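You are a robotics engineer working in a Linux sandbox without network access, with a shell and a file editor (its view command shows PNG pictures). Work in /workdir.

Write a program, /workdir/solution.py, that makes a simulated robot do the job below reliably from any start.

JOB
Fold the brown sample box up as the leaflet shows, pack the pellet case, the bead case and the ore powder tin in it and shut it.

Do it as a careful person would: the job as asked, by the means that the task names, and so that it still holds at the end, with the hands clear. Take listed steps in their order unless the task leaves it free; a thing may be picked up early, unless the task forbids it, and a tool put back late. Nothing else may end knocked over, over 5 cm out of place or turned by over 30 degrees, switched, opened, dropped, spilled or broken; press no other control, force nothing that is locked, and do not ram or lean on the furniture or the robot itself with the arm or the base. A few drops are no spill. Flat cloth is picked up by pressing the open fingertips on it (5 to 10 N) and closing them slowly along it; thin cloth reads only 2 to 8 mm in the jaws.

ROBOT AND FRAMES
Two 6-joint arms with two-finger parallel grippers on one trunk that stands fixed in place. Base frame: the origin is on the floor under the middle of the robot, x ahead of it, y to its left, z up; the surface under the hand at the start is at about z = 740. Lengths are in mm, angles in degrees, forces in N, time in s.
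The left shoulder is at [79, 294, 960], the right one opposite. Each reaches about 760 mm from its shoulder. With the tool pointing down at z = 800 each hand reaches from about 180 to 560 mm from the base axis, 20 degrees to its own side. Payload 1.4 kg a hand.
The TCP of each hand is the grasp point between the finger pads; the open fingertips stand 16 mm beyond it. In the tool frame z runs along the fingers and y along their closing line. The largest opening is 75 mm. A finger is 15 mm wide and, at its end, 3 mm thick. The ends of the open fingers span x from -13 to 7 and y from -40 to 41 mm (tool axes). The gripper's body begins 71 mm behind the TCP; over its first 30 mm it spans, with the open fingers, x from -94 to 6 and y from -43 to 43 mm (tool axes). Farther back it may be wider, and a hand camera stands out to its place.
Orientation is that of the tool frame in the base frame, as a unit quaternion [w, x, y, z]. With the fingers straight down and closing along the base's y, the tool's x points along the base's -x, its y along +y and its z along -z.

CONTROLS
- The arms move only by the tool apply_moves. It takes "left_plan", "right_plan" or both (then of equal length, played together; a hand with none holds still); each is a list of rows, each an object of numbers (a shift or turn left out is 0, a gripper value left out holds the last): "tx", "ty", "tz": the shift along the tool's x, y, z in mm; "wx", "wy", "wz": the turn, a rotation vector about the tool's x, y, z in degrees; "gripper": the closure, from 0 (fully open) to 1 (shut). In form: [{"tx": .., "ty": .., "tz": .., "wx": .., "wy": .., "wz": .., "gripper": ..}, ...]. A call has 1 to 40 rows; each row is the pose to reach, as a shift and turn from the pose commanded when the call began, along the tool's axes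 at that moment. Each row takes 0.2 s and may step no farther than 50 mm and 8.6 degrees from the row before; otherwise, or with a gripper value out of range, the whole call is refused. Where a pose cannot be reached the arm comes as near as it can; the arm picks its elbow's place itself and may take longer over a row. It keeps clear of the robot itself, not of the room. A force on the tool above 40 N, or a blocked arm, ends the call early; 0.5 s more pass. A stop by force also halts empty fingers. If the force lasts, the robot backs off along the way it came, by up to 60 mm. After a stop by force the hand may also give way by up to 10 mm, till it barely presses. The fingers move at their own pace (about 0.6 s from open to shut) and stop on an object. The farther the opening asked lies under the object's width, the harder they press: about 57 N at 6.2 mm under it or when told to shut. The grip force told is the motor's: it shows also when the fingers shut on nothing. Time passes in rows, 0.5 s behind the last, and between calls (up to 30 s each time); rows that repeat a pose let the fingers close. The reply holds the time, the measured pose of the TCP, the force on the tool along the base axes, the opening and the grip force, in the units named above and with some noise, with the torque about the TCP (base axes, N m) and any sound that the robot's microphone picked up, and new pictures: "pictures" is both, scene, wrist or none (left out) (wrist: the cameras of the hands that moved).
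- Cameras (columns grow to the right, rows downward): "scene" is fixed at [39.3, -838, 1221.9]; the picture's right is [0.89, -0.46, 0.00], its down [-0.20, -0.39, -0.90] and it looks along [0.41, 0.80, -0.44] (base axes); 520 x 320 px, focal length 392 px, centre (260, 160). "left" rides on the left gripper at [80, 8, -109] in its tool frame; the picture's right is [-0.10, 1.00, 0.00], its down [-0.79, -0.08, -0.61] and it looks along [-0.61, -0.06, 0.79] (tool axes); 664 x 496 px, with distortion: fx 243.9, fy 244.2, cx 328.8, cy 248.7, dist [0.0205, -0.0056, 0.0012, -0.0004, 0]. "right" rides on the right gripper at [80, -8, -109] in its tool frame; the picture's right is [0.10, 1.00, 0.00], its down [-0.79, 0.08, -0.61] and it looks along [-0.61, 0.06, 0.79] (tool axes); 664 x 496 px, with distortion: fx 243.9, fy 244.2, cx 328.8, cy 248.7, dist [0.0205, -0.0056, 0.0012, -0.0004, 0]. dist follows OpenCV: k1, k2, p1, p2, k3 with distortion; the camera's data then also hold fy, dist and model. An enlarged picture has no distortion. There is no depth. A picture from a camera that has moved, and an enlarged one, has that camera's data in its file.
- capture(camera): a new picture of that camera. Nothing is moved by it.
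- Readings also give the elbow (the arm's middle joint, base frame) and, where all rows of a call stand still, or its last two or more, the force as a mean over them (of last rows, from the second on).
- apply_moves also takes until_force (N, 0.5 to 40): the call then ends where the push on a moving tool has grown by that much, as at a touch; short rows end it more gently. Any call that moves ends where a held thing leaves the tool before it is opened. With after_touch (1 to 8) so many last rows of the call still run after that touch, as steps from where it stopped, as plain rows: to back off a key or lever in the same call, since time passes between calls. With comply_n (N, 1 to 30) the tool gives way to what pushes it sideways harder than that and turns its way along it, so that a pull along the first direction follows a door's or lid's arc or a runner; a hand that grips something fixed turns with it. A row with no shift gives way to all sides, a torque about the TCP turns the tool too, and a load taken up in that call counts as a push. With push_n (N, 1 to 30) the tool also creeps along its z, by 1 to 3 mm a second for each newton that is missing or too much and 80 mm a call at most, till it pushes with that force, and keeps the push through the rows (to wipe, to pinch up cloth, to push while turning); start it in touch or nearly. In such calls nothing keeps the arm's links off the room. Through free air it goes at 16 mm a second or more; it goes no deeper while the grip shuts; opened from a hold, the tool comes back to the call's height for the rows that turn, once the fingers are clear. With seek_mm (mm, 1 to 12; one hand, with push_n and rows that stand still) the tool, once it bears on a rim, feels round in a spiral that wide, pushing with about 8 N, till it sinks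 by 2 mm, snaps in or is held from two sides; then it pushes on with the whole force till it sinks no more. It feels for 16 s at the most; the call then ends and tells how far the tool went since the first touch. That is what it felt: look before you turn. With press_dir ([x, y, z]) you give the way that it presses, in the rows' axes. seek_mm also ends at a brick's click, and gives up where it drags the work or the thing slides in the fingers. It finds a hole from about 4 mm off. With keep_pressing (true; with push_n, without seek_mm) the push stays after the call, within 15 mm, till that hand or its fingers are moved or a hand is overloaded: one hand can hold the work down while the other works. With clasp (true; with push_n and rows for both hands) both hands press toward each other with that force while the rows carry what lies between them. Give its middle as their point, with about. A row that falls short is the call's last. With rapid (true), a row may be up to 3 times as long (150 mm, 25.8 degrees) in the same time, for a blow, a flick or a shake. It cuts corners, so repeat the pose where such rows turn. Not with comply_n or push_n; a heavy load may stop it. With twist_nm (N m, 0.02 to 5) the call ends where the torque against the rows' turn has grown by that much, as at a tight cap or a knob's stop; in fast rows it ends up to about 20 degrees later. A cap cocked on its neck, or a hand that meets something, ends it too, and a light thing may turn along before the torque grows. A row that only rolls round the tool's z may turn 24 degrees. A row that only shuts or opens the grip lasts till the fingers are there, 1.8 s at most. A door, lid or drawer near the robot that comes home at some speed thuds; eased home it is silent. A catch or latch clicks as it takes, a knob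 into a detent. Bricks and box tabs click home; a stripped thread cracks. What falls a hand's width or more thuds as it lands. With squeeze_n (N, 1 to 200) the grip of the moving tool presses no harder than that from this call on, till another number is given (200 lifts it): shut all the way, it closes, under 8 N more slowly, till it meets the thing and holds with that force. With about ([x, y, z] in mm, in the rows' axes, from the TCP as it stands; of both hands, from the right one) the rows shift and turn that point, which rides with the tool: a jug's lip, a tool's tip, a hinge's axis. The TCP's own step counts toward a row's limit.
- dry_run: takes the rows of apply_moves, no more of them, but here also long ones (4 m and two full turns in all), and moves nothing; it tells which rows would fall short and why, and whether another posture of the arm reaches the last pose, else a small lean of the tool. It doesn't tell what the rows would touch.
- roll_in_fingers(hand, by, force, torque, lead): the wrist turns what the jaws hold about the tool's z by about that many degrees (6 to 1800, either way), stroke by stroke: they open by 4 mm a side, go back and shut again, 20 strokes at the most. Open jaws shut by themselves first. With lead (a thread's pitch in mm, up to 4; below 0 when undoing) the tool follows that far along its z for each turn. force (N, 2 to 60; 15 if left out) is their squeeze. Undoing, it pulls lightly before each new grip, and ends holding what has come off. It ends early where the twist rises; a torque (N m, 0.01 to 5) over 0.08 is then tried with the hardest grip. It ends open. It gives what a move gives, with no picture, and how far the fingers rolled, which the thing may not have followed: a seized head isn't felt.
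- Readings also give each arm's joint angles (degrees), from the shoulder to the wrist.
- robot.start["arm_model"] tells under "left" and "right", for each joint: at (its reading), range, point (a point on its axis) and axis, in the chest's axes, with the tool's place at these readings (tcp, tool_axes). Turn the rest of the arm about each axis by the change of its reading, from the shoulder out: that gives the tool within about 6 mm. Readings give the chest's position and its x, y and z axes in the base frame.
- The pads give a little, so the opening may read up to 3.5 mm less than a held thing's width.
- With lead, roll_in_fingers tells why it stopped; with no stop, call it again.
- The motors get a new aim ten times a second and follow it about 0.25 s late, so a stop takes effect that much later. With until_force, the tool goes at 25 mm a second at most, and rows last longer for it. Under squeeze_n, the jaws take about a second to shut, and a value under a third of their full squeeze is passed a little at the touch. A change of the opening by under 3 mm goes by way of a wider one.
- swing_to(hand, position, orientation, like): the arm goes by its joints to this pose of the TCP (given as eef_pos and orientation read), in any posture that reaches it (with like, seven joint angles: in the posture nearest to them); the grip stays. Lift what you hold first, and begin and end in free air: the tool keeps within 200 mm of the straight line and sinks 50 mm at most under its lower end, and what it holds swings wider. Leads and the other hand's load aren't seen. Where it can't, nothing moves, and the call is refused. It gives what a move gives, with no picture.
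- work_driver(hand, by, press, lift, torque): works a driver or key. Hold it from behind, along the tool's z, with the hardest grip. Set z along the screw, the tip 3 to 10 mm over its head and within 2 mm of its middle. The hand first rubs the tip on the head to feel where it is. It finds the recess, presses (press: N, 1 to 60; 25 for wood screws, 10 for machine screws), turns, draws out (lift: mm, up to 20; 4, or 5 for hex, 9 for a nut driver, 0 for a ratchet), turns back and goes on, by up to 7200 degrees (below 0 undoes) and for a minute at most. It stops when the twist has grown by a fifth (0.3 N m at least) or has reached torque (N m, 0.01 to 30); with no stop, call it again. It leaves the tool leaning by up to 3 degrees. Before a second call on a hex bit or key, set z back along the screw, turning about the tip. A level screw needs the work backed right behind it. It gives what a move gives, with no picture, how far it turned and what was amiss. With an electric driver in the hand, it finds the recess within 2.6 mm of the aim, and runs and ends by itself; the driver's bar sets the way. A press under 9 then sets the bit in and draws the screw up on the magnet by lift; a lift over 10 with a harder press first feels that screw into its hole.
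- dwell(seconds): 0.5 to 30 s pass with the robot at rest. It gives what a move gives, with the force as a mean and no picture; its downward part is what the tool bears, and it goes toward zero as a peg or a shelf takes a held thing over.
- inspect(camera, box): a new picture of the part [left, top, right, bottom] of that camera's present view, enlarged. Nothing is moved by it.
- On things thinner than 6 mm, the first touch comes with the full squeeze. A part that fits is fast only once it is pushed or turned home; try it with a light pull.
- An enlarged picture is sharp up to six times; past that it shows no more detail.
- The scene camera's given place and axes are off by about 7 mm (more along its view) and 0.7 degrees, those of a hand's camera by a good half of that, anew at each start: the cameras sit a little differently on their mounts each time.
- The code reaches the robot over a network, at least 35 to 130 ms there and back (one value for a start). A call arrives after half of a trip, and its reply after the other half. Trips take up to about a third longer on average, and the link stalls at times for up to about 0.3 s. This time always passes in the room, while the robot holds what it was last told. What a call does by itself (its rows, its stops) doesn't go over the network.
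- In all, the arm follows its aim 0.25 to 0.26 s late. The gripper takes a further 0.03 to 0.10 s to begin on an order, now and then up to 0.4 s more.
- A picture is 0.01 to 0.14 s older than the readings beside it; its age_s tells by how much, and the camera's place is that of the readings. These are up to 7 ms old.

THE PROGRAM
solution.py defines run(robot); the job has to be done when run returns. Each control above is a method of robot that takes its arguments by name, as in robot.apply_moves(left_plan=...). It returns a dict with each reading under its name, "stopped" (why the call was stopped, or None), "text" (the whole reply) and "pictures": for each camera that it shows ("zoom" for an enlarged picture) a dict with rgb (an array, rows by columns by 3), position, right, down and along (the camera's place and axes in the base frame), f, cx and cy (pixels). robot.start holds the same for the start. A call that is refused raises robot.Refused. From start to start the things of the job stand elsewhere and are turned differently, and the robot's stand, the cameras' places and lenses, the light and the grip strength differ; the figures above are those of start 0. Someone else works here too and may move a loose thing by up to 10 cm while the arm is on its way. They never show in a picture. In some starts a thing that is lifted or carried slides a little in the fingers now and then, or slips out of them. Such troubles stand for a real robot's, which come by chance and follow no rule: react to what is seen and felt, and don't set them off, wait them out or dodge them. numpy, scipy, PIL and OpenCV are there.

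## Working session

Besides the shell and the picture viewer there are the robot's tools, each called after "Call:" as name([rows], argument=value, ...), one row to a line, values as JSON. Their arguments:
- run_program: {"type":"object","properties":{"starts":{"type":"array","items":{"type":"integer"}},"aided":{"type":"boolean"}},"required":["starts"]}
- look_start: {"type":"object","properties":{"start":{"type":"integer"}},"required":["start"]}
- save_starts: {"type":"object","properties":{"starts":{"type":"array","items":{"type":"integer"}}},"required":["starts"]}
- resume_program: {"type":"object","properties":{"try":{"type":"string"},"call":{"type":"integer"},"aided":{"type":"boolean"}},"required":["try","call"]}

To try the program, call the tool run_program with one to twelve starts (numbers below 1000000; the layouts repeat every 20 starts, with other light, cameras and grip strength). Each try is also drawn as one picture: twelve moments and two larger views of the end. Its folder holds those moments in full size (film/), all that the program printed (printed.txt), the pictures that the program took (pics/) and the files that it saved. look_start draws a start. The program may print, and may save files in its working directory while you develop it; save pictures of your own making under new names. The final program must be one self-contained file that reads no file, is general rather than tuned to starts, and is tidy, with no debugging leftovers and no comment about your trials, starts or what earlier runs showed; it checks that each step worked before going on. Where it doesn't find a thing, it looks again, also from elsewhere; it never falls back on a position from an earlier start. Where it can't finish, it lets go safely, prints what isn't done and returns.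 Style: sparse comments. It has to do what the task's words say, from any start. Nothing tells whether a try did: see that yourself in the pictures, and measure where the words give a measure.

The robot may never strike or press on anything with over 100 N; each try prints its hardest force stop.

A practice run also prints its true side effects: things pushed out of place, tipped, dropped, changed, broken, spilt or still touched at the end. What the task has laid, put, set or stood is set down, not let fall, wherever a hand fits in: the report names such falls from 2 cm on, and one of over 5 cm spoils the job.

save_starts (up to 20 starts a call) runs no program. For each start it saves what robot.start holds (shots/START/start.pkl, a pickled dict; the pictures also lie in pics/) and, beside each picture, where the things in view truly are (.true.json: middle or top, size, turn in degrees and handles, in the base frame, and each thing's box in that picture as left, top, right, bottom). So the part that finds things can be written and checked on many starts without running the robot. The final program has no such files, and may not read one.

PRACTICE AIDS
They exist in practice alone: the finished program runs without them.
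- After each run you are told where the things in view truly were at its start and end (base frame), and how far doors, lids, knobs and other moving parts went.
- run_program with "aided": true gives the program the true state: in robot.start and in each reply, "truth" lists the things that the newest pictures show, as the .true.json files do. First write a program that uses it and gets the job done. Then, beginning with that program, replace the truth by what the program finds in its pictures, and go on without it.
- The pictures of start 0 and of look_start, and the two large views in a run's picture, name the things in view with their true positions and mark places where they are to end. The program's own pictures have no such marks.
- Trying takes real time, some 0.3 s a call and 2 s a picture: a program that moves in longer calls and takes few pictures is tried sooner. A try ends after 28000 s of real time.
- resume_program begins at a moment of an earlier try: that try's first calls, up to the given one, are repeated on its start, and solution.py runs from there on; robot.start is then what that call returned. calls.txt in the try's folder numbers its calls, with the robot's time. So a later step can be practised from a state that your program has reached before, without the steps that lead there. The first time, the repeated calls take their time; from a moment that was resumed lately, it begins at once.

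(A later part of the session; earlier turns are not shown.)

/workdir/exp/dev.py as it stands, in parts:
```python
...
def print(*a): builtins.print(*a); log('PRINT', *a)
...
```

```bash
cd /workdir && cat src/g_pack.py src/de_table.py
```

```text
SLOTS = {"bead case": (0, -36, 0), "ore powder tin": (36, 31, 0), "pellet case": (-36, 31, 0)}
PLATFORM = vec(-200, -470, 760), vec(190, 470, 880)  # the robot's own, with the margin that it keeps


def outside_block(points, low, high):
    return np.linalg.norm(np.maximum(np.maximum(low - points, points - high), 0), axis=1)


class Packer(Folder):
    def gaps(self, points, but):
        """How far the points are from anything but the table and one case."""
        behind = points - self.leaflet
        gaps = [outside_block(points, *PLATFORM),
                np.maximum(behind @ vec(-cos(LEAFLET_LEAN), 0, sin(LEAFLET_LEAN)), np.abs(behind[:, 1]) - LEAFLET_WIDTH / 2) - 5,
                outside_block(points, vec(0, GRID[self.table][:, 1].max() + 30, 0), vec(2000, 2000, TABLE + 50))]
        for name, place in self.cases.items():
            if name != but:
                aside = np.linalg.norm(points[:, :2] - place[:2], axis=1) - (32 if CASES[name][2] else 26)
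                gaps.append(np.maximum(aside, points[:, 2] - TABLE - CASE_HEIGHT - CARD))
        for bounds, T in zip(BOUNDS, folded(self.angles).values()):
            local = apply(inverse(self.box @ T), points)
            beyond = np.maximum((local[:, :2] @ bounds[:, :2].T + bounds[:, 2]).max(1), 0)
            gaps.append(np.hypot(beyond, local[:, 2] - CARD / 2) + 8 * (T[2, 2] > 0.99))
        return np.min(gaps, axis=0)

    def room(self, way, but):
        centres, radii = way.balls()
        return (self.gaps(centres, but) - radii).min()

    def bearing(self, place):
        """A place's distance and heading from the left arm's base."""
        away = place[:2] - self.arms["left"].chain.points[0][:2]
        return np.linalg.norm(away), np.degrees(np.arctan2(away[1], away[0]))

    def over_case(self, place, height, yaw, lean, width):
        x, y = place[:2] + max(0, lean - 18) / 6 * vec(cos(yaw), sin(yaw))
        return over_table(x, y, height + CARD * self.in_box(place, 85), yaw, lean, width)

    def in_box(self, place, within):
        return np.abs(apply(inverse(self.box), (place[0], place[1], TABLE)) + 4 * Y).max() < within

    def hand_yaw(self, name, place, lean, width, lying=False):
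        """The best yaw for the left hand at a case's place, or None."""
        arm, outward = self.arms["left"], self.bearing(place)[1]

        def merit(yaw):
            skew = abs((yaw - place[2] + 45) % 90 - 45) if lying and CASES[name][2] else 0
            gap = self.room(self.over_case(place, 6, yaw, lean, width), name)
            return min(gap, 14) - skew / 2 - abs(yaw - outward) / 25 if gap > 0 and skew < lean - 10 else -np.inf
        for value, yaw in sorted(((merit(yaw), yaw) for yaw in outward + np.arange(-104, 105, 4)), reverse=True):
            ways = (self.over_case(place, height, yaw, lean, width) for height in (6, 90))
            if value > -np.inf and all(arm.joints_for(way.T, np.r_[-outward, 50, 70, 60, 90, yaw - outward])[1] < 3 for way in ways):
                return yaw
        return None

    def plan_carry(self, name, spots):
        """The first of the spots to which the case can be taken: the spot, the hand's lean and its yaws here and there."""
        for lean in (18, 30):
            here = self.hand_yaw(name, self.cases[name], lean, OPEN, lying=True)
            for spot in spots if here is not None else ():
                there = self.hand_yaw(name, spot, lean, 64)
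                if there is not None:
                    return spot, lean, here, there
        return None

    def on_case(self, name, place):
        """The waypoint with the shut fingertips on a case's lid."""
        distance, heading = self.bearing(place)
        lean = np.interp(distance, (450, 620, 710), (20, 40, 58))
        ways = [Way(pose(R, (*place[:2], TABLE + CASE_HEIGHT)), 0)
                for R in (aim(heading, lean), aim(heading, lean + 8, heading - 50), aim(-90, 22, 180))]
        return max(ways, key=lambda way: min(5, self.room(way, name)) - round(self.arms["left"].reach(way.T)[1]))

    def draw_near(self, name):
        """Slides a case to a free place within easy reach, with the fingertips pressed on its lid."""
        here = vec(*self.cases[name][:2], TABLE)
        spots = [spot for spot in self.free_spots(name, 570, 60) if np.linalg.norm(spot - here) > 30][:60]
        if not spots:
            raise Trouble(f"there is no room for the {name}")
        spot = max(spots, key=lambda spot: min(34, self.gaps(np.linspace(here, spot, 7)[1:] + 9 * Z, name).min()))
        first, last, pull = self.on_case(name, here), self.on_case(name, spot), 2 * unit(spot - here) - 5 * Z
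        self.go("left", [first.moved(10 * Z), first.moved(force=-5 * Z), first.moved(force=pull), last.moved(force=pull),
                         last.moved(force=-3 * Z), last.moved(10 * Z), last.moved(72 * Z)])
        self.locate(name, [self.body.look("left")])

    def bring(self, name, spots):
        """Takes a case to one of the spots; if the jaws don't get round it where it lies, it is drawn nearer first."""
        for _ in range(6):
            plan, expected = self.plan_carry(name, spots), self.cases[name]
            hover = self.over_case(expected, 90, plan[2], plan[1], OPEN) if plan else self.on_case(name, expected).moved(72 * Z)
            self.travel(hover)
            self.locate(name, [self.body.look("left")])
            if apart(self.arms["left"].way.T, hover.T)[0] < 6 and np.linalg.norm((self.cases[name] - expected)[:2]) < 10:
                if plan:
                    return self.carry(name, *plan)
                self.draw_near(name)
        raise Trouble(f"the hand does not get at the {name}")

    def carry(self, name, spot, lean, here, there):
        place = self.cases[name]
        self.go("left", [self.over_case(place, height, here, lean, OPEN) for height in (35, 6)])
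        self.go("left", self.arms["left"].way.moved(width=0), hold=3, squeeze_n=30)
        self.check_grip("left", name, 42, 71)
        ends = [self.over_case(end, 0, yaw, lean, 0) for end, yaw in ((place, here), (spot, there))]
        corners = [way.T[:2, 3] for way in (ends[0], *map(self.short_of_leaflet, ends), ends[1])]
        covered = np.r_[0, np.cumsum(np.linalg.norm(np.diff(corners, axis=0), axis=1) + 1e-3)]
        route = []
        for share in np.linspace(0, 1, int(max(covered[-1] / 36, abs(there - here) / 10)) + 2):
            x, y = (np.interp(share * covered[-1], covered, values) for values in np.transpose(corners))
            route.append(over_table(x, y, 76 if self.in_box((x, y), 185) else 34, here + share * (there - here), lean, 0))
        self.carrying = True
        self.go("left", route, speed=95)
        self.carrying = self.arms["left"].width > 42
        self.check_grip("left", name, 42, 71)
        down = self.over_case(spot, 5, there, lean, 0)
        self.go("left", [down.moved(12 * Z), down.moved(5 * Z), down.moved(force=-2 * Z)], hold=1)
        self.carrying = False
        opened = down.moved(2 * Z, min(OPEN, self.arms["left"].width + 14))
        self.go("left", [opened, opened, opened.moved(90 * Z)])
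        self.locate(name, [self.body.look("left")])

    def free_spots(self, name, farthest, room):
        """Places on the table with that much room, within that reach of the left arm, the nearest to the case first."""
        spots = GRID[::3, ::3][ndimage.distance_transform_edt(self.table)[::3, ::3] * CELL > 38]
        away = np.linalg.norm((spots - self.arms["left"].chain.points[0])[:, :2], axis=1)
        free = (away > 230) & (away < farthest) & (self.gaps(spots + 9 * Z, name) > room)
        cost = np.linalg.norm(spots[:, :2] - self.cases[name][:2], axis=1) + 3 * np.maximum(away - 520, 0)
        return [spots[k] for k in cost.argsort() if free[k]]

    def clear_room(self):
        """Moves aside the cases that lie where the blank is to be folded, and draws the blank there."""
        nearest, farthest, y = self.place("far side")
        goal = on_table(((nearest + farthest) / 2, y, 0))

        def in_the_way(place, margin=0):
            def gap(box):
                return -cv2.pointPolygonTest(np.float32(OUTLINE), apply(inverse(box), (place[0], place[1], TABLE))[:2], True)
            u, v = place[:2] - goal[:2, 3]
            swept = min(gap(blend(self.box, goal, share)) for share in (0.25, 0.5, 0.75))
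            return swept < 30 + margin or gap(goal) < 52 + margin or (abs(u - 20) < 75 + margin and v < 292 + margin)
        for name in 2 * list(CASES):
            if in_the_way(self.cases[name]):
                self.bring(name, [spot for spot in self.free_spots(name, 620, 46) if spot[1] > y and not in_the_way(spot, 8)][:30])
        self.travel(PARKED["left"])
        self.settle(nearest, farthest, y)

    def pack(self):
        for name in 3 * list(SLOTS):
            if not self.in_box(self.cases[name], 47):
                self.settle(*self.place("back"), slack=15)
                self.bring(name, [apply(self.box, SLOTS[name])])
                self.travel(self.vantage("left"))
                self.observe("left")
        view = self.body.look("left")
        for name in CASES:
            self.locate(name, [view])
            if not self.in_box(self.cases[name], 47):
                raise Trouble(f"the {name} does not lie in the box")


def run(robot):
    job = Packer(robot)
    steps = {"finding the things": job.look_round, "making room": job.clear_room, "measuring the blank": job.look_closely,
             "raising the sides": job.raise_sides, "folding the ears in": job.fold_ears, "locking the front wall": job.fold_front,
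             "raising the wings and flap": job.raise_lid_rim, "raising the back wall": job.raise_back,
             "packing the cases": job.pack, "shutting the lid": job.shut_lid}
    for done, (title, step) in enumerate(steps.items()):
        for job.attempt in range(6):
            try:
                step()
                break
            except Trouble as trouble:
                print(f"While {title}: {trouble}.")
                job.let_go()
        else:
            print("Not done:", ", ".join(list(steps)[done:]))
            return
    print("The box is folded, packed and shut.")


CASE_HEIGHT = 18.0
LEAFLET_WIDTH = 420.0
LEAFLET_LEAN = 25.0


def is_red(rgb):
    return rgb[..., 0] > 1.9 * rgb[..., 1:].max(-1) + 3


def is_blue(rgb):
    return (rgb[..., 2] > 1.6 * rgb[..., 0] + 3) & (rgb[..., 2] > 1.2 * rgb[..., 1])


def is_pale(rgb):
    return (rgb.max(-1) < 1.25 * rgb.min(-1)) & (rgb[..., 1] > 35) & ~is_table(rgb)


# For each case: the colour of its lid, half its width, and whether it is square.
CASES = {"pellet case": (is_red, 25.5, False), "bead case": (is_blue, 24.5, True), "ore powder tin": (is_pale, 25.5, False)}


def case_rim(name, places, margin):
    """For each place (x, y, yaw), points that far outside the case and the normals there, as complex numbers."""
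    _, half, square = CASES[name]
    rim = np.exp(1j * np.radians(np.arange(5, 360, 10)))
    normals = 1j ** np.round(np.angle(rim) / (np.pi / 2)) if square else rim
    rim = normals * (half + margin + 1j * half * np.angle(rim / normals))
    turns = np.exp(1j * np.radians(places[:, 2:]))
    return places[:, :1] + 1j * places[:, 1:2] + turns * rim, turns * normals


def find_case(name, view):
    """A score up to 1, and the place (x, y, yaw) where the picture best shows the case."""
    own, ground = np.float32(CASES[name][0](view.soft)), np.float32(is_table(view.soft) | is_card(view.soft))
    other = np.float32(is_red(view.soft) | is_blue(view.soft)) * (1 - own)

    def share(image, places, margin, outline=True):
        flat, normals = case_rim(name, places, margin)
        low = outline & (((complex(*view.pose[:2, 3]) - flat) / normals).real > 0)
        return view.sample(image, np.stack([flat.real, flat.imag, TABLE + np.where(low, 2, CASE_HEIGHT)], -1)).mean(1)

    def score(places, slack):
        lid = np.minimum(1, 1.5 * share(own, places, -4, False)) - share(other, places, -4, False)
        return lid * share(ground, places, slack) - share(own, places, slack) / 2 - share(ground, places, -14, False)
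    places = GRID[ndimage.uniform_filter(view.sample(own, GRID + CASE_HEIGHT * Z), 11) > 0.12] * (1, 1, 0)
    places = places[np.linalg.norm(places[:, :2] - view.pose[:2, 3], axis=1) < 2 * (view.pose[2, 3] - TABLE)]
    if not len(places):
        return 0.0, None
    place = places[score(places, 9).argmax()]
    for step, yaws in ((2.0, np.arange(-45, 45, 6)), (0.6, np.arange(-6, 7, 1.5))):
        shifts = step * np.arange(-5, 6)
        places = place + np.stack(np.meshgrid(shifts, shifts, yaws if CASES[name][2] else 0), -1).reshape(-1, 3)
        place = places[sum(share(own, places, -margin, False) - share(own, places, margin) for margin in (1, 2, 4)).argmax()]
    return float(score(place[None], 5)[0]), place


def bare_table(views, blank):
    """The cells of GRID where the blank lies or some picture shows the work table's top."""
    cells = np.uint8(np.any([is_table(from_above(view)) for view in views], axis=0))
    corners = np.int32((OUTLINE @ blank[:2, :2].T + blank[:2, 3] - GRID[0, 0, :2])[:, ::-1] / CELL + 0.5)
    labels = ndimage.label(ndimage.binary_opening(cv2.fillPoly(cells, [corners], 1), iterations=2))[0]
    return (np.bincount(labels.ravel())[labels] > 600) & (labels > 0)


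def hull(cells):
    corners = cv2.convexHull(np.argwhere(cells.T).astype(np.int32))
    return cv2.fillConvexPoly(np.zeros(cells.shape, np.uint8), corners, 1) > 0


def find_leaflet(views, table):
    """The middle of the leaflet's foot, or None: a pale border of its width behind bare table."""
    pale = np.any([is_pale(from_above(view)) for view in views], axis=0) & ~table
    border = np.roll(table, 2, axis=0) & np.roll(pale, -1, axis=0) & np.roll(pale, -4, axis=0)
    score = ndimage.uniform_filter(border - 1.0 * (np.roll(table, -2, axis=0) | np.roll(pale, 2, axis=0)),
                                   (3, int(LEAFLET_WIDTH / CELL)), mode="constant") * (np.abs(GRID[..., 1]) < 450)
    cell = np.unravel_index(score.argmax(), score.shape)
    return GRID[cell] - CELL / 2 * X if score[cell] > 0.25 else None
```

```bash
cd /workdir && cat src/c_arm.py exp/dev.py exp/full.py
```

```text
TABLE = 740.0
OPEN = 75.0
TIP = pose(p=(0, 0, 16))
MOUNT = {"left": pose(turn(np.radians((-28.45, -31.38, 91.78))), (80.0, 7.85, -109.3)),
         "right": pose(turn(np.radians((-30.57, -27.73, 81.11))), (80.2, -7.85, -109.7))}
STIFFNESS = np.radians(vec(80, 80, 80, 10, 10, 10))  # N m per degree
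FRICTION = vec(0.24, 0.72, 0.45, 0.37, 0.31, 0.35)  # degrees by which a joint trails its command
ERROR_SPREAD = np.array([
    (1.0, 1.0, 1.0, 2.5, 2.5, 2.5),  # joint zeros
    (2.5, 2.5, 5.0, 0.3, 0.3, 0.3),  # camera mount
    (3.0, 3.0, 3.0, 0.8, 0.8, 0.01),  # arm base
    (0.01, 0.08, 0.2, 0.4, 0.4, 0.01),  # sag per N m
    (0.1, 0.03, 0.03, 0.05, 0.1, 0.1),  # backlash
    (1.0, 1.0, 1.0, 1.0, 1.0, 0.5)])  # gain in percent
ERROR_MEAN = np.zeros((6, 6))
ERROR_MEAN[3] = (0, 0.08, 0.2, 0.4, 0.4, 0)
ERROR_MEAN[4] = (0.1, 0, 0, 0, 0.03, 0.05)

# Balls (x, y, z, radius) that cover one finger and the rest of the hand, in the tool frame.
FINGER_BALLS = np.array([(3, 0, 13, 3), (-3, 0, 13, 3), (2, 1, 4, 4), (-10, 1, 4, 4), (2, 2, -6, 4), (-19, 1, -6, 4),
                         (0, 4, -18, 6), (-15, 4, -18, 5), (-29, 2, -18, 4), (-2, 8, -32, 8), (-22, 7, -32, 7),
                         (-42, 4, -32, 6), (-5, 13, -49, 11), (-30, 12, -50, 11), (-60, 8, -48, 9), (-88, 8, -56, 9)], float)
HAND_BALLS = np.array([(x, y, -72, 15) for x in (-9, -34, -58, -83) for y in (-27, 0, 27)]
                      + [(-44, 0, z, 31) for z in (-100, -130, -160)] + [(-85, 0, -98, 16)]
                      + [(x, 0, -122, 7) for x in (0, 20, 40, 60)] + [(88, 0, -120, 24), (-44, 0, -195, 65)], float)


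def nudge(x):
    return pose(turn(np.radians(x[3:6])), x[:3])


class Way:
    """A waypoint: the fingertips' pose, the opening, and the force (N) and moment (N m) to exert there."""

    def __init__(self, T, width=None, force=(0, 0, 0), moment=(0, 0, 0)):
        self.T, self.width, self.force, self.moment = T, width, vec(*force), vec(*moment)

    def toward(self, other, s):
        return Way(blend(self.T, other.T, s), self.width if other.width is None else other.width,
                   self.force + s * (other.force - self.force), self.moment + s * (other.moment - self.moment))

    def moved(self, shift=(0, 0, 0), width=None, force=(0, 0, 0)):
        return Way(pose(p=shift) @ self.T, self.width if width is None else width, force)

    def balls(self):
        """Centres and radii of balls that cover the hand."""
        finger = FINGER_BALLS + (0, self.width / 2, 0, 0)
        balls = np.vstack([finger, finger * (1, -1, 1, 1), HAND_BALLS])
        return apply(self.T @ inverse(TIP), balls[:, :3]), balls[:, 3]


class Trouble(Exception):
    """A step has not worked."""


class Arm:
    """One arm: where its fingertips truly are, and what to command so that they get somewhere."""

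    def __init__(self, start, hand):
        self.hand = hand
        self.chain = Chain(start, hand)
        self.errors = ERROR_MEAN.copy()
        self.sent = self.wanted = self.chain.at.copy()
        self.heading, self.checks = np.zeros(6), 10
        self.read(start)
        self.way = Way(self.tip(), self.width)

    def read(self, reply):
        self.q = read_joints(reply, self.hand)
        self.width = reply[self.hand + "_width"]
        self.grip_force = reply[self.hand + "_grasp_force"]

    def weight_torque(self, q):
        T, points, axes = self.chain.forward(q)
        centres = np.array([points[0], (points[1] + points[2]) / 2, (points[2] + points[3]) / 2,
                            (points[3] + points[4]) / 2, points[5], apply(T, (-44, 0, -90))])
        weights = 0.00981 * vec(0, 1.4, 1.0, 0.45, 0.35, 0.6)
        beyond = np.triu(np.ones((6, 6))) * weights
        levers = beyond @ centres - beyond.sum(1)[:, None] * points
        return axes[:, 1] * levers[:, 0] - axes[:, 0] * levers[:, 1]

    def bend(self, q, heading, errors):
        middle = vec(20, 40, 80, 50, 90, 0)
        return errors[0] + errors[3] * self.weight_torque(q) - errors[4] * heading + errors[5] * (q - middle) / 100

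    def stand(self, errors):
        shoulder = pose(p=self.chain.points[0])
        return shoulder @ nudge(errors[2]) @ inverse(shoulder)

    def tool(self, q, heading, errors):
        return self.stand(errors) @ self.chain.forward(q + self.bend(q, heading, errors))[0]

    def tip(self):
        lag = self.sent - self.q
        load = STIFFNESS * (lag - np.clip(lag, -FRICTION, FRICTION))
        return self.tool(self.q - self.errors[3] * load / 2, self.heading, self.errors) @ TIP

    def mount(self, errors=None):
        return MOUNT[self.hand] @ nudge((self.errors if errors is None else errors)[1])

    def camera(self):
        return self.tip() @ inverse(TIP) @ self.mount()

    def joints_for(self, T, near):
        goal = inverse(self.stand(self.errors)) @ T @ inverse(TIP)
        bend = self.bend(near, np.zeros(6), self.errors)
        links, miss = self.chain.solve(goal, near + bend, bend)
        return links - self.bend(links - bend, np.zeros(6), self.errors), miss

    def reach(self, T):
        return min((self.joints_for(T, np.r_[self.wanted[:5], roll]) for roll in (-80, 0, 80)), key=lambda result: result[1])

    def command(self, q, way):
        """Joint command that brings the motors to q against friction and the force."""
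        self.heading = np.clip(self.heading + (q - self.wanted) / 0.15, -1, 1)
        self.wanted = q
        T, points, axes = self.chain.forward(q)
        torque = np.cross(axes, (T @ TIP)[:3, 3] - points) @ way.force / 1000 + axes @ way.moment
        lead = torque * (1 / STIFFNESS + self.errors[3] / 2)
        lead /= max(1, np.abs(lead).max() / 9.5, abs(lead[1:4].sum()) / 17)  # more would count as a blocked arm
        low, high = self.chain.limits.T
        command = np.clip(q + FRICTION * self.heading + lead, low + 0.5, high - 0.5)
        shift, angle = apart(self.chain.forward(self.sent)[0], self.chain.forward(command)[0])
        return self.sent + (command - self.sent) / max(1, shift / 46, angle / 8)

    def halt(self):
        """After a stop the robot's command lies near the measured pose."""
        self.sent = self.wanted = self.q
        self.way, self.checks = Way(self.tip(), self.way.width), 0

    def recall(self):
        """In free air the readings show where the command lies."""
        self.checks += 1
        self.sent = self.sent + (self.q + FRICTION * self.heading - self.sent) / min(self.checks + 0.3, 20)


class Body:
    """Both arms, moved by the true poses of their fingertips."""

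    def __init__(self, robot):
        self.robot = robot
        self.arms = {hand: Arm(robot.start, hand) for hand in HANDS}

    def play(self, rows, **options):
        """rows: for each hand a list of (joint angles, waypoint)."""
        count = max(map(len, rows.values()))
        rows = {hand: some + some[-1:] * (count - len(some)) for hand, some in rows.items()}
        first = 0
        while first < count:
            plans = {}
            for hand, some in rows.items():
                arm = self.arms[hand]
                origin = inverse(arm.chain.forward(arm.sent)[0])
                plans[hand + "_plan"] = []
                for q, way in some[first:first + 40]:
                    arm.sent, arm.way = arm.command(q, way), way
                    step = origin @ arm.chain.forward(arm.sent)[0]
                    values = *step[:3, 3], *np.degrees(turn_of(step[:3, :3])), np.clip(1 - way.width / OPEN, 0, 1)
                    plans[hand + "_plan"].append(dict(zip(("tx", "ty", "tz", "wx", "wy", "wz", "gripper"), map(float, values))))
            try:
                reply = self.robot.apply_moves(**plans, **options)
            except self.robot.Refused:
                reply = {**self.robot.dwell(seconds=0.5), "stopped": "refused"}
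            for arm in self.arms.values():
                arm.read(reply)
            if reply["stopped"] or "as far as" in reply["text"]:
                for hand in rows:
                    self.arms[hand].halt()
                if "left the tool" not in (reply["stopped"] or ""):
                    raise Trouble("an arm was held up")
                first += int(re.search(r"\d+", reply["stopped"])[0])
            else:
                first += 40
        return reply

    def move(self, speed=60, hold=0, **options):
        """Straight moves through the waypoints given as left= and right=, in step with each other."""
        paths = {hand: options.pop(hand) for hand in HANDS if hand in options}
        paths = {hand: path if isinstance(path, list) else [path] for hand, path in paths.items()}
        rows = {hand: [(self.arms[hand].wanted, self.arms[hand].way)] for hand in paths}
        for k in range(max(map(len, paths.values()))):
            legs = {hand: (rows[hand][-1][1], path[min(k, len(path) - 1)]) for hand, path in paths.items()}
            count = 1
            for a, b in legs.values():
                shift, angle = apart(a.T, b.T)
                count = max(count, shift / (0.2 * speed), angle / min(5, 0.1 * speed), np.linalg.norm(a.force - b.force) / 3)
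            count = int(np.ceil(count))
            for hand, (a, b) in legs.items():
                for s in np.arange(1, count + 1) / count:
                    way = a.toward(b, s)
                    q, miss = self.arms[hand].joints_for(way.T, rows[hand][-1][0])
                    if miss > 16:
                        raise Trouble(f"the {hand} hand cannot reach {way.T[:3, 3].round()}")
                    rows[hand].append((q, way))
        return self.play({hand: some[1:] + some[-1:] * hold for hand, some in rows.items()}, **options)

    def swing(self, **goals):
        """Moves through free air, joint by joint, easing in and out."""
        rows = {}
        for hand, way in goals.items():
            arm = self.arms[hand]
            q, miss = arm.reach(way.T)
            if miss > 9:
                raise Trouble(f"the {hand} hand cannot reach {way.T[:3, 3].round()}")
            way = Way(way.T, arm.way.width if way.width is None else way.width)
            poses = [arm.chain.forward(arm.wanted + s * (q - arm.wanted))[0] for s in np.linspace(0, 1, 9)]
            shift, angle = 8 * np.max([apart(a, b) for a, b in zip(poses, poses[1:])], axis=0)
            count = int(max(shift / 21, angle / 4)) + 3
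            eased = (1 - np.cos(np.pi * np.arange(1, count + 1) / count)) / 2
            rows[hand] = [(arm.wanted + s * (q - arm.wanted), way) for s in eased]
        self.play(rows)
        for hand in goals:
            self.arms[hand].recall()

    def look(self, hand):
        reply = self.robot.dwell(seconds=0.5)
        for arm in self.arms.values():
            arm.read(reply)
        return View(self.robot.capture(camera=hand)["pictures"][hand], self.arms[hand])


import pickle, json, time, builtins, os, traceback, glob
np.set_printoptions(precision=1, suppress=True, linewidth=220)
def log(*a, file='out.txt'):
    for name in {file, 'all.txt' if file == 'out.txt' else file}:
        with open(name, 'a') as f: builtins.print(*a, file=f)
def print(*a): builtins.print(*a); log('PRINT', *a)
NAMES = {n: n.replace('far', 'left').replace('near', 'right').replace('wing', 'lid wing') for n in HINGES}
NAMES.update(front='front wall', top='wall top', inner='inner wall', back='back wall', flap='lid flap')
def short(n): return n if ' ' not in n else ''.join(w[0] for w in n.split()).upper()
def truth(r):
    t = r.get('truth') or []
    t = t['things'] if isinstance(t, dict) else t
    return {x['name'].replace('brown sample box ', '').replace('brown sample ', ''): x for x in t}
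class Spy:
    def __init__(self, robot, n=0):
        self._r, self.n, self.start, self.Refused, self.truth, self.last, self.fresh = robot, n, robot.start, robot.Refused, truth(robot.start), robot.start, {}
    def __getattr__(self, name):
        if name.startswith('_'): raise AttributeError(name)
        def call(**kw):
            r = getattr(self._r, name)(**kw)
            self.n += 1
            if 'time_s' in r:
                self.last = r
                other = [l for l in r['text'].split('\n') if not l.startswith(('left_', 'right_', 'chest', 'time_s', 'stops so far', 'stopped in')) and 'joints allow' not in l]
                if other or r['stopped']: log(f'   #{self.n} {caller()} >>', (r['stopped'] or '')[:120], str(other)[:200])
            if r.get('pictures'):
                self.fresh = truth(r); self.truth.update(self.fresh)
            return r
        return call
def plain(o, memo):
    if isinstance(o, dict): return {k: plain(v, memo) for k, v in o.items() if k not in ('rgb', 'covered', 'soft', 'robot', 'heard')}
    if isinstance(o, (list, tuple)): return type(o)(plain(v, memo) for v in o)
    if type(o).__name__ in globals() and hasattr(o, '__dict__'):
        if id(o) not in memo:
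            memo[id(o)] = d = {'__c': type(o).__name__}
            d['d'] = plain(o.__dict__, memo)
        return memo[id(o)]
    return o
def rich(o, memo):
    if isinstance(o, dict) and '__c' in o:
        if id(o) not in memo:
            memo[id(o)] = x = object.__new__(globals()[o['__c']]); x.__dict__.update(rich(o['d'], memo))
        return memo[id(o)]
    if isinstance(o, dict): return {k: rich(v, memo) for k, v in o.items()}
    if isinstance(o, (list, tuple)): return type(o)(rich(v, memo) for v in o)
    return o
def loads(path): return rich(pickle.load(open(path, 'rb')), {})
def mark(job): pickle.dump(plain(job, {}), open(f'state_{job.body.robot.n}.pkl', 'wb'))
def arm_balls(self, q, width):
    T, points, axes = self.chain.forward(q)
    c, r = (x[:-1] for x in Way(T @ TIP, width).balls())
    roll = apply(T, (-44, 0, -166))
    forearm = points[3] + np.linspace(0, 1, 8)[:, None] * (points[2] - points[3])
    return np.vstack([c, roll + 1.4 * (points[4] - roll), forearm]), np.r_[r, 42, np.full(8, 40)]
def arm_push(self):
    T, points, axes = self.chain.forward(self.q)
    levers = np.cross(axes, (T @ TIP)[:3, 3] - points) / 1000
    return np.linalg.lstsq(levers / (STIFFNESS * FRICTION)[:, None], (self.sent - self.q) / FRICTION, rcond=None)[0]
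SKIP = {'call', 'caller', 'play', 'dev_play', 'move', 'go', 'swing', 'log', 'dev_observe', 'dev_measure', 'observe', 'dev_look', 'look', 'peek', '<lambda>', 'wrapped'}
def caller():
    f = [f for f in traceback.extract_stack() if f.name not in SKIP][-1]
    return f'{f.name}:{f.lineno}'
def state(spy, only=None):
    t = spy.fresh; b = t.get('box', {})
    return (f'box {b["centre"][0]:.0f},{b["centre"][1]:.0f},{(b["yaw"] + 360) % 360 - 180:.0f} t{b["tilt"]} ' if b else '') + ' '.join(f'{short(n)}={t[k]["now"]:.0f}' for n, k in NAMES.items() if k in t and abs(t[k]['now']) > 0.9 and (only is None or n in only))
def peek(job, cam):
    spy = job.body.robot; spy.capture(camera=cam); log(f'   #{spy.n} {caller()} PEEK', state(spy)); mark(job)
PEEK, JOB, FROM, UNTIL = {}, [], None, None
def install():
    play, measure, look, locate, init, take, leaflet = Body.play, Sighting.measure, Body.look, Bench.locate, Bench.__init__, Calibration.solve, find_leaflet
    def dev_play(self, rows, **o):
        try: return play(self, rows, **o)
        finally:
            job = JOB[0]; c = caller()
            for h in rows if job.box is not None else ():
                a = self.arms[h]; log(self.robot.n, c, h, *np.round(np.r_[a.q, a.sent, a.wanted, a.heading, a.way.force], 2), file='joints.txt'); Bi = inverse(job.box); T = Bi @ a.tip(); W = Bi @ a.way.T
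                log(f'#{self.robot.n} t{self.robot.last["time_s"]:.0f}', c, h[0], T[:3, 3], 'e', T[:3, 3] - W[:3, 3], f'r{apart(T, W)[1]:.0f} F', (Bi[:3, :3] @ arm_push(a)).round(), f'w {a.width} g {a.grip_force:.0f}', 'ft', np.round(self.robot.last[h + '_ft_force']), file='all.txt')
            if c.split(':')[0] in PEEK: peek(job, PEEK[c.split(':')[0]])
    def dev_look(self, hand):
        v = look(self, hand); spy = self.robot; job = JOB[0]
        v.rec = dict(view=plain(v, {}), rgb=cv2.imencode('.png', np.uint8(np.clip(v.rgb + 0.5, 0, 255)))[1], hand=hand, box=job.box, angles=dict(job.angles), hinges=None, truth=dict(spy.truth), fresh=list(spy.fresh), where=caller())
        pickle.dump(v.rec, open(f'obs_{spy.n}.pkl', 'wb')); LAST[:] = [v.rec]; del v.rec
        return v
    LAST = []
    def dev_measure(self, box, angles, hinges):
        r = B, A, share, doubt = measure(self, box, angles, hinges); spy = JOB[0].body.robot; b = spy.fresh.get('box')
        LAST[0]['hinges'] = hinges; pickle.dump(LAST[0], open(f'obs_{spy.n}.pkl', 'wb'))
        err = table_place(B) - vec(*b['centre'][:2], (b['yaw'] + 360) % 360 - 180) if b else ''
        T = {n: spy.fresh[k]['now'] for n, k in NAMES.items() if k in spy.fresh}
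        log(f'#{spy.n} t{spy.last["time_s"]:.0f} {caller()} {self.view.hand[0]}', table_place(B), 'e', err, f'tilt{b["tilt"]}' if b and b['tilt'] else '', f's{share:.2f} d{doubt:.1f}',
            *[f'{short(n)}={A[n]:.0f}' + (f'({T[n]:.0f})' if n in T else '') for n in HINGES if n in hinges or abs(T.get(n, A[n]) - A[n]) > 6])
        return r
    def dev_locate(self, name, views):
        locate(self, name, views); t = self.body.robot.truth.get(name)
        log(f'#{self.body.robot.n} t{self.body.robot.last["time_s"]:.0f}', name, self.cases[name], 'e', self.cases[name][:2] - t['centre'][:2] if t else '', 'uv', apply(inverse(self.box), (*self.cases[name][:2], TABLE))[:2]); mark(self)
    def dev_solve(self, *a):
        t0 = time.process_time(); r = take(self, *a); log('calib', r[1][-1], 'miss', r[2], f'{time.process_time() - t0:.0f}s'); return r
    def dev_init(self, robot):
        if FROM:
            self.__dict__.update(loads(glob.glob(f'/workdir/runs/{FROM[0]}*/state_{FROM[1]}.pkl')[0]).__dict__); self.body.robot = Spy(robot, FROM[1])
        else: init(self, Spy(robot))
        JOB[:] = [self]
    observe = Bench.observe
    def dev_observe(self, *a, **k):
        r = observe(self, *a, **k); mark(self); return r
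    Body.play, Sighting.measure, Body.look, Bench.locate, Bench.__init__, Calibration.solve, Bench.observe = dev_play, dev_measure, dev_look, dev_locate, dev_init, dev_solve, dev_observe
    order = STEPS
    def wrap(name):
        f = getattr(Packer, name)
        def wrapped(self):
            if FROM and order.index(name) < order.index(FROM[2]) or UNTIL and order.index(name) > order.index(UNTIL): return
            mark(self); log(f'== {name} #{self.body.robot.n} t{self.body.robot.last["time_s"]:.0f} {time.strftime("%T")}', self.leaflet if name == 'clear_room' else '')
            try: return f(self)
            except Trouble:
                FAILS.append(name)
                if len(FAILS) > MAXFAIL:
                    log(traceback.format_exc()[-160:]); peek(self, 'scene'); raise Enough
                raise
        setattr(Packer, name, wrapped)
    for name in order: wrap(name)
class Enough(Exception): pass
STEPS = 'look_round clear_room look_closely raise_sides fold_ears fold_front raise_lid_rim raise_back pack shut_lid'.split()
FAILS, MAXFAIL = [], 3
real_run = run
def run(robot):
    install()
    try: real_run(robot)
    except Enough: return
    except Exception: log(traceback.format_exc()[-1500:]); return
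    peek(JOB[0], 'scene'); log('END', time.strftime('%T'))
MAXFAIL = 5
```

```bash
cd /workdir && ls runs | tail -20; grep -n "shut_lid\|push_lid" runs/064_start10*/all.txt | head -40 | cut -c1-230; tail -30 runs/053*/all.txt | cut -c1-230
```

```text
060_start20
061_start20
062_start1
062_start11
062_start12
062_start4
062_start6
062_start7
063_start13
063_start14
063_start20
063_start3
064_start10
064_start16
064_start19
064_start23
064_start26
064_start34
064_start5
064_start8
355:== shut_lid #408 t821 07:17:55 
356:#409 t823 shut_lid:1368 l [ -9.8  58.9 150.4] e [ 0.2 -1.1  0.4] r0 F [-0.  0. -0.] w 0.0 g 43 ft [-3.  2. -0.]
357:#409 t823 shut_lid:1368 r [ -46.2 -321.6  223.8] e [ 2.5 -0.3 -1.2] r0 F [-0.  0. -0.] w 74.5 g 0 ft [ 1. -0. -0.]
358:#411 t824 shut_lid:1369 l [401.5 -99.5  -0.4] e [-7.5 -2.5 -0.4]  s0.81 d1.2 back=18 lid=5 flap=98(86)
361:#414 t832 push_lid_over:1350 l [26.2 88.  29.3] e [-3.8  1.7 -9.7] r1 F [ 0.  0. -3.] w 8.8 g 56 ft [ 2. -3.  4.]
362:#415 t836 push_lid_over:1353 r [  21.3 -336.3  151.1] e [ 1.3  1.2 -2.5] r5 F [-0. -1.  1.] w 0.0 g 40 ft [-1.  1. -1.]
363:#416 t839 push_lid_over:1354 r [  17.3 -293.    50.6] e [-2.7 -0.4 -3. ] r1 F [ 1.  1. -0.] w 0.0 g 40 ft [ 2. -3. -1.]
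364:#417 t845 push_lid_over:1355 r [ 19.5 -53.  192. ] e [-0.5 -0.   1.4] r1 F [ 1.  2. -2.] w 0.0 g 40 ft [ 4. -2.  1.]
365:#418 t848 push_lid_over:1356 l [28.5 82.6 50.9] e [-1.5  1.2 -5. ] r1 F [ 0. -1.  1.] w 27.6 g 0 ft [ 4.  0. -0.]
366:#419 t850 push_lid_over:1358 r [ 19.2  21.9 138.9] e [-0.8  0.7  0. ] r1 F [ 1.  2. -3.] w 0.0 g 40 ft [-0. -0.  2.]
367:#420 t852 push_lid_over:1359 l [ 30.  100.6  78.9] e [-0.  -0.7 -3.1] r0 F [0. 1. 1.] w 0.0 g 43 ft [-0. -1. -1.]
368:#421 t853 push_lid_over:1360 r [ 18.1  36.8 105.7] e [-1.9 -1.9 -1.5] r1 F [ 1.  2. -3.] w 0.0 g 40 ft [-1. -1.  1.]
369:#422 t854 push_lid_over:1361 l [31.  71.1 84.1] e [1.  0.2 1.9] r0 F [ 0. -2. -1.] w 0.0 g 43 ft [-3.  3.  1.]
370:#423 t856 push_lid_over:1362 l [28.5 71.5 63.3] e [-1.5 -2.5  0.8] r0 F [ 0. -1.  1.] w 0.0 g 43 ft [ 0. -0.  0.]
371:#423 t856 push_lid_over:1362 r [18.3 43.  82.4] e [-1.7 -2.4 -1.7] r1 F [ 1.  2. -3.] w 0.0 g 39 ft [ 0. -1.  2.]
372:#424 t858 push_lid_over:1363 l [ 30.2 118.2  77.6] e [ 0.2 -1.1 -2.4] r0 F [-0.  1.  1.] w 0.0 g 43 ft [ 5. -1. -2.]
373:#425 t859 push_lid_over:1364 r [16.  42.6 50.5] e [-4.  -5.4 -7.8] r2 F [ 0.  2. -5.] w 0.0 g 40 ft [0. 0. 4.]
374:#426 t862 push_lid_over:1365 r [ 20.3  29.6 125. ] e [ 0.3  0.6 -2.1] r1 F [-1. -2.  3.] w 0.0 g 40 ft [-2. -0. -2.]
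375:#427 t867 shut_lid:1375 l [ -8.6  60.6 147.7] e [ 1.4  0.6 -2.3] r0 F [-0.  0.  1.] w 0.0 g 43 ft [-2.  3. -2.]
376:#427 t867 shut_lid:1375 r [ -47.7 -318.9  224.6] e [ 1.3  2.  -0.4] r0 F [-0. -0.  3.] w 74.5 g 0 ft [-2.  2. -4.]
377:#429 t868 shut_lid:1376 l [ 403.4 -100.    -0.5] e [-6.6 -2.   0.5]  s0.74 d1.2 lid=101(50)
381:== shut_lid #430 t870 07:19:17 
382:#431 t872 shut_lid:1368 l [ -9.4  61.7 146.9] e [ 0.6  1.7 -3.1] r0 F [-0.  0.  2.] w 0.0 g 43 ft [-2.  2. -2.]
383:#431 t872 shut_lid:1368 r [ -47.7 -319.1  224.8] e [ 1.3  1.8 -0.2] r1 F [-0. -0.  2.] w 74.5 g 0 ft [-1. -0. -1.]
384:#433 t873 shut_lid:1369 l [ 402.9 -100.7   -0.8] e [-7.1 -2.7  0.2]  s0.96 d1.1 back=49 lid=52(50)
387:#436 t880 push_lid_over:1350 l [27.5 86.9 34.4] e [-2.5  0.6 -4.6] r1 F [ 0.  0. -4.] w 8.8 g 56 ft [ 2. -2.  2.]
388:#437 t884 push_lid_over:1353 r [  21.1 -169.8  283.1] e [ 1.1 -2.8 -1.9] r1 F [0. 1. 0.] w 0.0 g 42 ft [-1.  1.  0.]
389:#438 t888 push_lid_over:1354 r [  20.2 -122.2  185.8] e [ 0.2 -0.1  0.9] r0 F [ 1.  1. -1.] w 0.0 g 42 ft [ 3. -2. -0.]
390:#439 t890 push_lid_over:1355 r [ 18.5 -82.  181.3] e [-1.5  1.1 -0.1] r1 F [ 0.  1. -1.] w 0.0 g 42 ft [ 3. -2.  0.]
391:#440 t893 push_lid_over:1356 l [28.2 81.2 52.1] e [-1.8 -0.2 -3.8] r1 F [0. 0. 2.] w 27.6 g 0 ft [ 5. -1. -1.]
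392:#441 t896 push_lid_over:1358 r [ 30.1  26.6 192.8] e [10.1  5.4 53.9] r9 F [  5.  11. -15.] w 0.0 g 43 ft [ -5. -10.  16.]
393:#442 t898 push_lid_over:1359 l [ 32.9 116.1  46.1] e [  2.9  14.8 -35.9] r8 F [-1.  1. 10.] w 12.2 g 56 ft [ 6. -2. -3.]
394:#443 t899 push_lid_over:1360 r [ 34.6  62.6 195.6] e [14.6 24.  88.4] r16 F [  6.   9. -19.] w 0.0 g 42 ft [-6. -7. 21.]
395:#444 t900 push_lid_over:1361 l [ 37.7 121.4  43.9] e [  7.7  50.6 -38.4] r12 F [ -0. -14.  -0.] w 10.8 g 56 ft [ 1. 14.  0.]
396:#445 t902 push_lid_over:1362 l [ 37.2 118.4  42.5] e [  7.2  44.5 -20.1] r11 F [  1. -14.  -1.] w 10.8 g 55 ft [-1. 13.  3.]
397:#445 t902 push_lid_over:1362 r [ 38.8  74.9 187.2] e [ 18.8  29.6 103. ] r19 F [  7.  10. -22.] w 0.0 g 42 ft [-7. -8. 24.]
398:#446 t904 push_lid_over:1363 l [ 38.9 131.4  43.1] e [  8.9  12.1 -36.9] r9 F [-4.  3. 11.] w 10.8 g 56 ft [  5.  -5. -10.]
399:#447 t905 push_lid_over:1364 r [ 32.8  96.9 177.2] e [ 12.8  48.9 118.9] r23 F [  7.   4. -25.] w 0.0 g 42 ft [-7. -2. 28.]
400:#448 t908 push_lid_over:1365 r [ 19.8  34.4 129.4] e [-0.2  5.4  2.3] r1 F [-1. -3.  2.] w 0.0 g 42 ft [ 1.  1. -1.]
401:#449 t913 shut_lid:1375 l [ -7.6  64.5 143. ] e [ 2.4  4.5 -7. ] r2 F [-1. -0.  1.] w 9.8 g 56 ft [-2.  4. -3.]tail: cannot open 'runs/053*/all.txt' for reading: No such file or directory
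```

```bash
cd /workdir && ls runs/053*; tail -25 runs/053*/out.txt | cut -c1-260; python3 - <<'E'
import pickle,glob,sys
sys.path.insert(0,'tools')
f=sorted(glob.glob('runs/064_start10*/obs_429.pkl'))[0]
d=pickle.load(open(f,'rb'))
for k,v in d['truth'].items():
    if any(w in k for w in ('flap','lid','inner','box')): print(k,v)
E
```

```text
calls.txt
film
film.png
obs_400.pkl
obs_402.pkl
out.txt
pics
printed.txt
solution.py
state_385.pkl
state_388.pkl
state_390.pkl
state_392.pkl
state_394.pkl
state_396.pkl
state_398.pkl
state_400.pkl
state_402.pkl
#384  r tip [ 19.7  21.5 135.6] err [-0.3  0.2 -3.3] rot [0.9 0.7 0.1] push [ 0.6  2.5 -4.1] w 0.0 ft 3
   #385  t 732.4 box [389.0, -89.0, 742.0] -178.0 0 Rs=88.7 Ls=90.2 Lbe=90 fw=89.6 top=79.8 iw=99.3 bw=90.5 lid=53.8 Rw=86.7 Lw=91.3 flap=84.6
#387  r tip [ 18.1  38.2 103.4] err [-1.9 -0.4 -3.9] rot [0.8 0.9 0.2] push [ 0.8  2.5 -4.4] w 0.0 ft 2
   #388  t 735.0 box [388.0, -90.0, 741.0] -178.0 0 Rs=88.7 Ls=90.2 Lbe=90 fw=89.6 top=79.8 iw=99.3 bw=90.5 lid=69.6 Rw=87.2 Lw=91.3 flap=84.6
#389  l tip [30.7 70.8 80.7] err [ 0.7 -0.  -1.6] rot [-0.5 -0.4 -0.4] push [ 0.1 -2.6 -1.3] w 0.0 ft 4
   #390  t 736.3 box [388.0, -90.0, 741.0] -178.0 0 Rs=88.7 Ls=90.2 Lbe=90 fw=89.6 top=79.8 iw=99.3 bw=90.4 lid=69.6 Rw=87.2 Lw=91.3 flap=112.2
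#391  l tip [26.  71.4 60.3] err [-4.  -2.5 -2.2] rot [-0.1  0.2 -0.7] push [ 0.5 -0.1  0.7] w 0.0 ft 1
#391  r tip [16.1 43.  77.5] err [-3.9 -2.4 -6.6] rot [ 0.2  1.5 -0.2] push [ 0.8  2.5 -4.4] w 0.0 ft 3
   #392  t 738.0 box [386.0, -93.0, 741.0] -178.0 0 Rs=88.8 Ls=90.2 Lbe=90 fw=89.6 top=79.8 iw=99.3 bw=90.4 lid=81 Rw=87.6 Lw=91.3 flap=111.4
   #394  t 739.6 box [386.0, -93.0, 741.0] -178.0 0 Rs=88.9 Ls=90.2 Lbe=90 fw=89.6 top=79.8 iw=99.3 bw=90.4 lid=81 Rw=87.6 Lw=91.3 flap=96.1
#395 2 r tip [15.9 46.1 52.3] err [-4.1 -1.9 -6. ] rot [-0.   1.5 -0.4] push [ 0.7  1.7 -4.2] w 0.0 ft 3
   #396  t 740.9 box [386.0, -92.0, 741.0] -178.0 0 Rs=89.4 Ls=90.2 Lbe=90 fw=89.6 top=79.8 iw=99.3 bw=90.5 lid=91.8 Rw=88 Lw=91.3 flap=88.9
#397 6 r tip [16.6 45.5 51.8] err [-3.4 -2.5 -6.5] rot [-0.3  1.2 -0.5] push [ 0.3  1.4 -7.8] w 0.0 ft 8
   #398  t 741.9 box [386.0, -92.0, 741.0] -178.0 0 Rs=89.5 Ls=90.2 Lbe=90 fw=89.6 top=79.8 iw=99.3 bw=90.5 lid=91.8 Rw=88 Lw=91.3 flap=88.9
   #400 OBS t 745.6 box [386.0, -91.0, 741.0] -178.0 0 Rs=89.5 Ls=90.2 Lbe=90 fw=89.6 top=79.8 iw=99.3 bw=90.4 lid=91.8 Rw=88 Lw=91.3 flap=88.5
   #402 OBS t 756.2 box [386.0, -91.0, 741.0] -178.0 0 Rs=89.5 Ls=90.2 Lbe=90 fw=89.6 top=79.8 iw=99.3 bw=90.4 lid=91.8 Rw=88 Lw=91.3 flap=88.5
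box {'name': 'brown sample box', 'centre': [410.0, -98.0, 741.0], 'size': [168.0, 178.0, 3.0], 'yaw': 179.0, 'tilt': 0, 'foot_top_z': [740.0, 743.0]}
inner wall {'name': 'brown sample box inner wall', 'centre': [412.0, -16.0, 769.0], 'handles': [[412.0, -16.0, 751.0]], 'moves': 'turns', 'axis': [1.0, -0.01, 0.0], 'pivot': [412.0, -15.0, 796.0], 'now': 98.5, 'shut_open': [90.0, 0.0]}
right lid wing {'name': 'brown sample box right lid wing', 'centre': [331.0, -181.0, 864.0], 'handles': [[332.0, -163.0, 873.0]], 'moves': 'turns', 'axis': [0.0, -0.2, -0.98], 'pivot': [330.0, -202.0, 865.0], 'now': 93.2, 'shut_open': [90.0, 0.0]}
lid {'name': 'brown sample box lid', 'centre': [409.0, -203.0, 865.0], 'moves': 'turns', 'axis': [-1.0, 0.01, 0.0], 'pivot': [409.0, -220.0, 783.0], 'now': 50.5, 'shut_open': [90.0, 0.0]}
lid flap {'name': 'brown sample box lid flap', 'centre': [410.0, -165.0, 941.0], 'handles': [[410.0, -151.0, 937.0]], 'moves': 'turns', 'axis': [-1.0, 0.01, 0.0], 'pivot': [409.0, -187.0, 947.0], 'now': 94.4, 'shut_open': [90.0, 0.0]}
left lid wing {'name': 'brown sample box left lid wing', 'centre': [485.0, -184.0, 864.0], 'handles': [[482.0, -166.0, 873.0]], 'moves': 'turns', 'axis': [0.0, 0.2, 0.98], 'pivot': [488.0, -204.0, 865.0], 'now': 101.3, 'shut_open': [90.0, 0.0]}
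sample box leaflet {'name': 'sample box leaflet', 'centre': [627.0, -130.0, 885.0], 'size': [420.0, 136.0, 290.0], 'yaw': -90.0, 'tilt': 0, 'foot_top_z': [740.0, 1030.0]}
```

```bash
cd /workdir && ls pics | head -50; ls shots 2>/dev/null | head -30
```

```text
all_scene.png
m.png
m2.png
v.png
0
1
10
11
12
13
14
15
16
17
18
19
2
3
4
5
6
7
8
9
```

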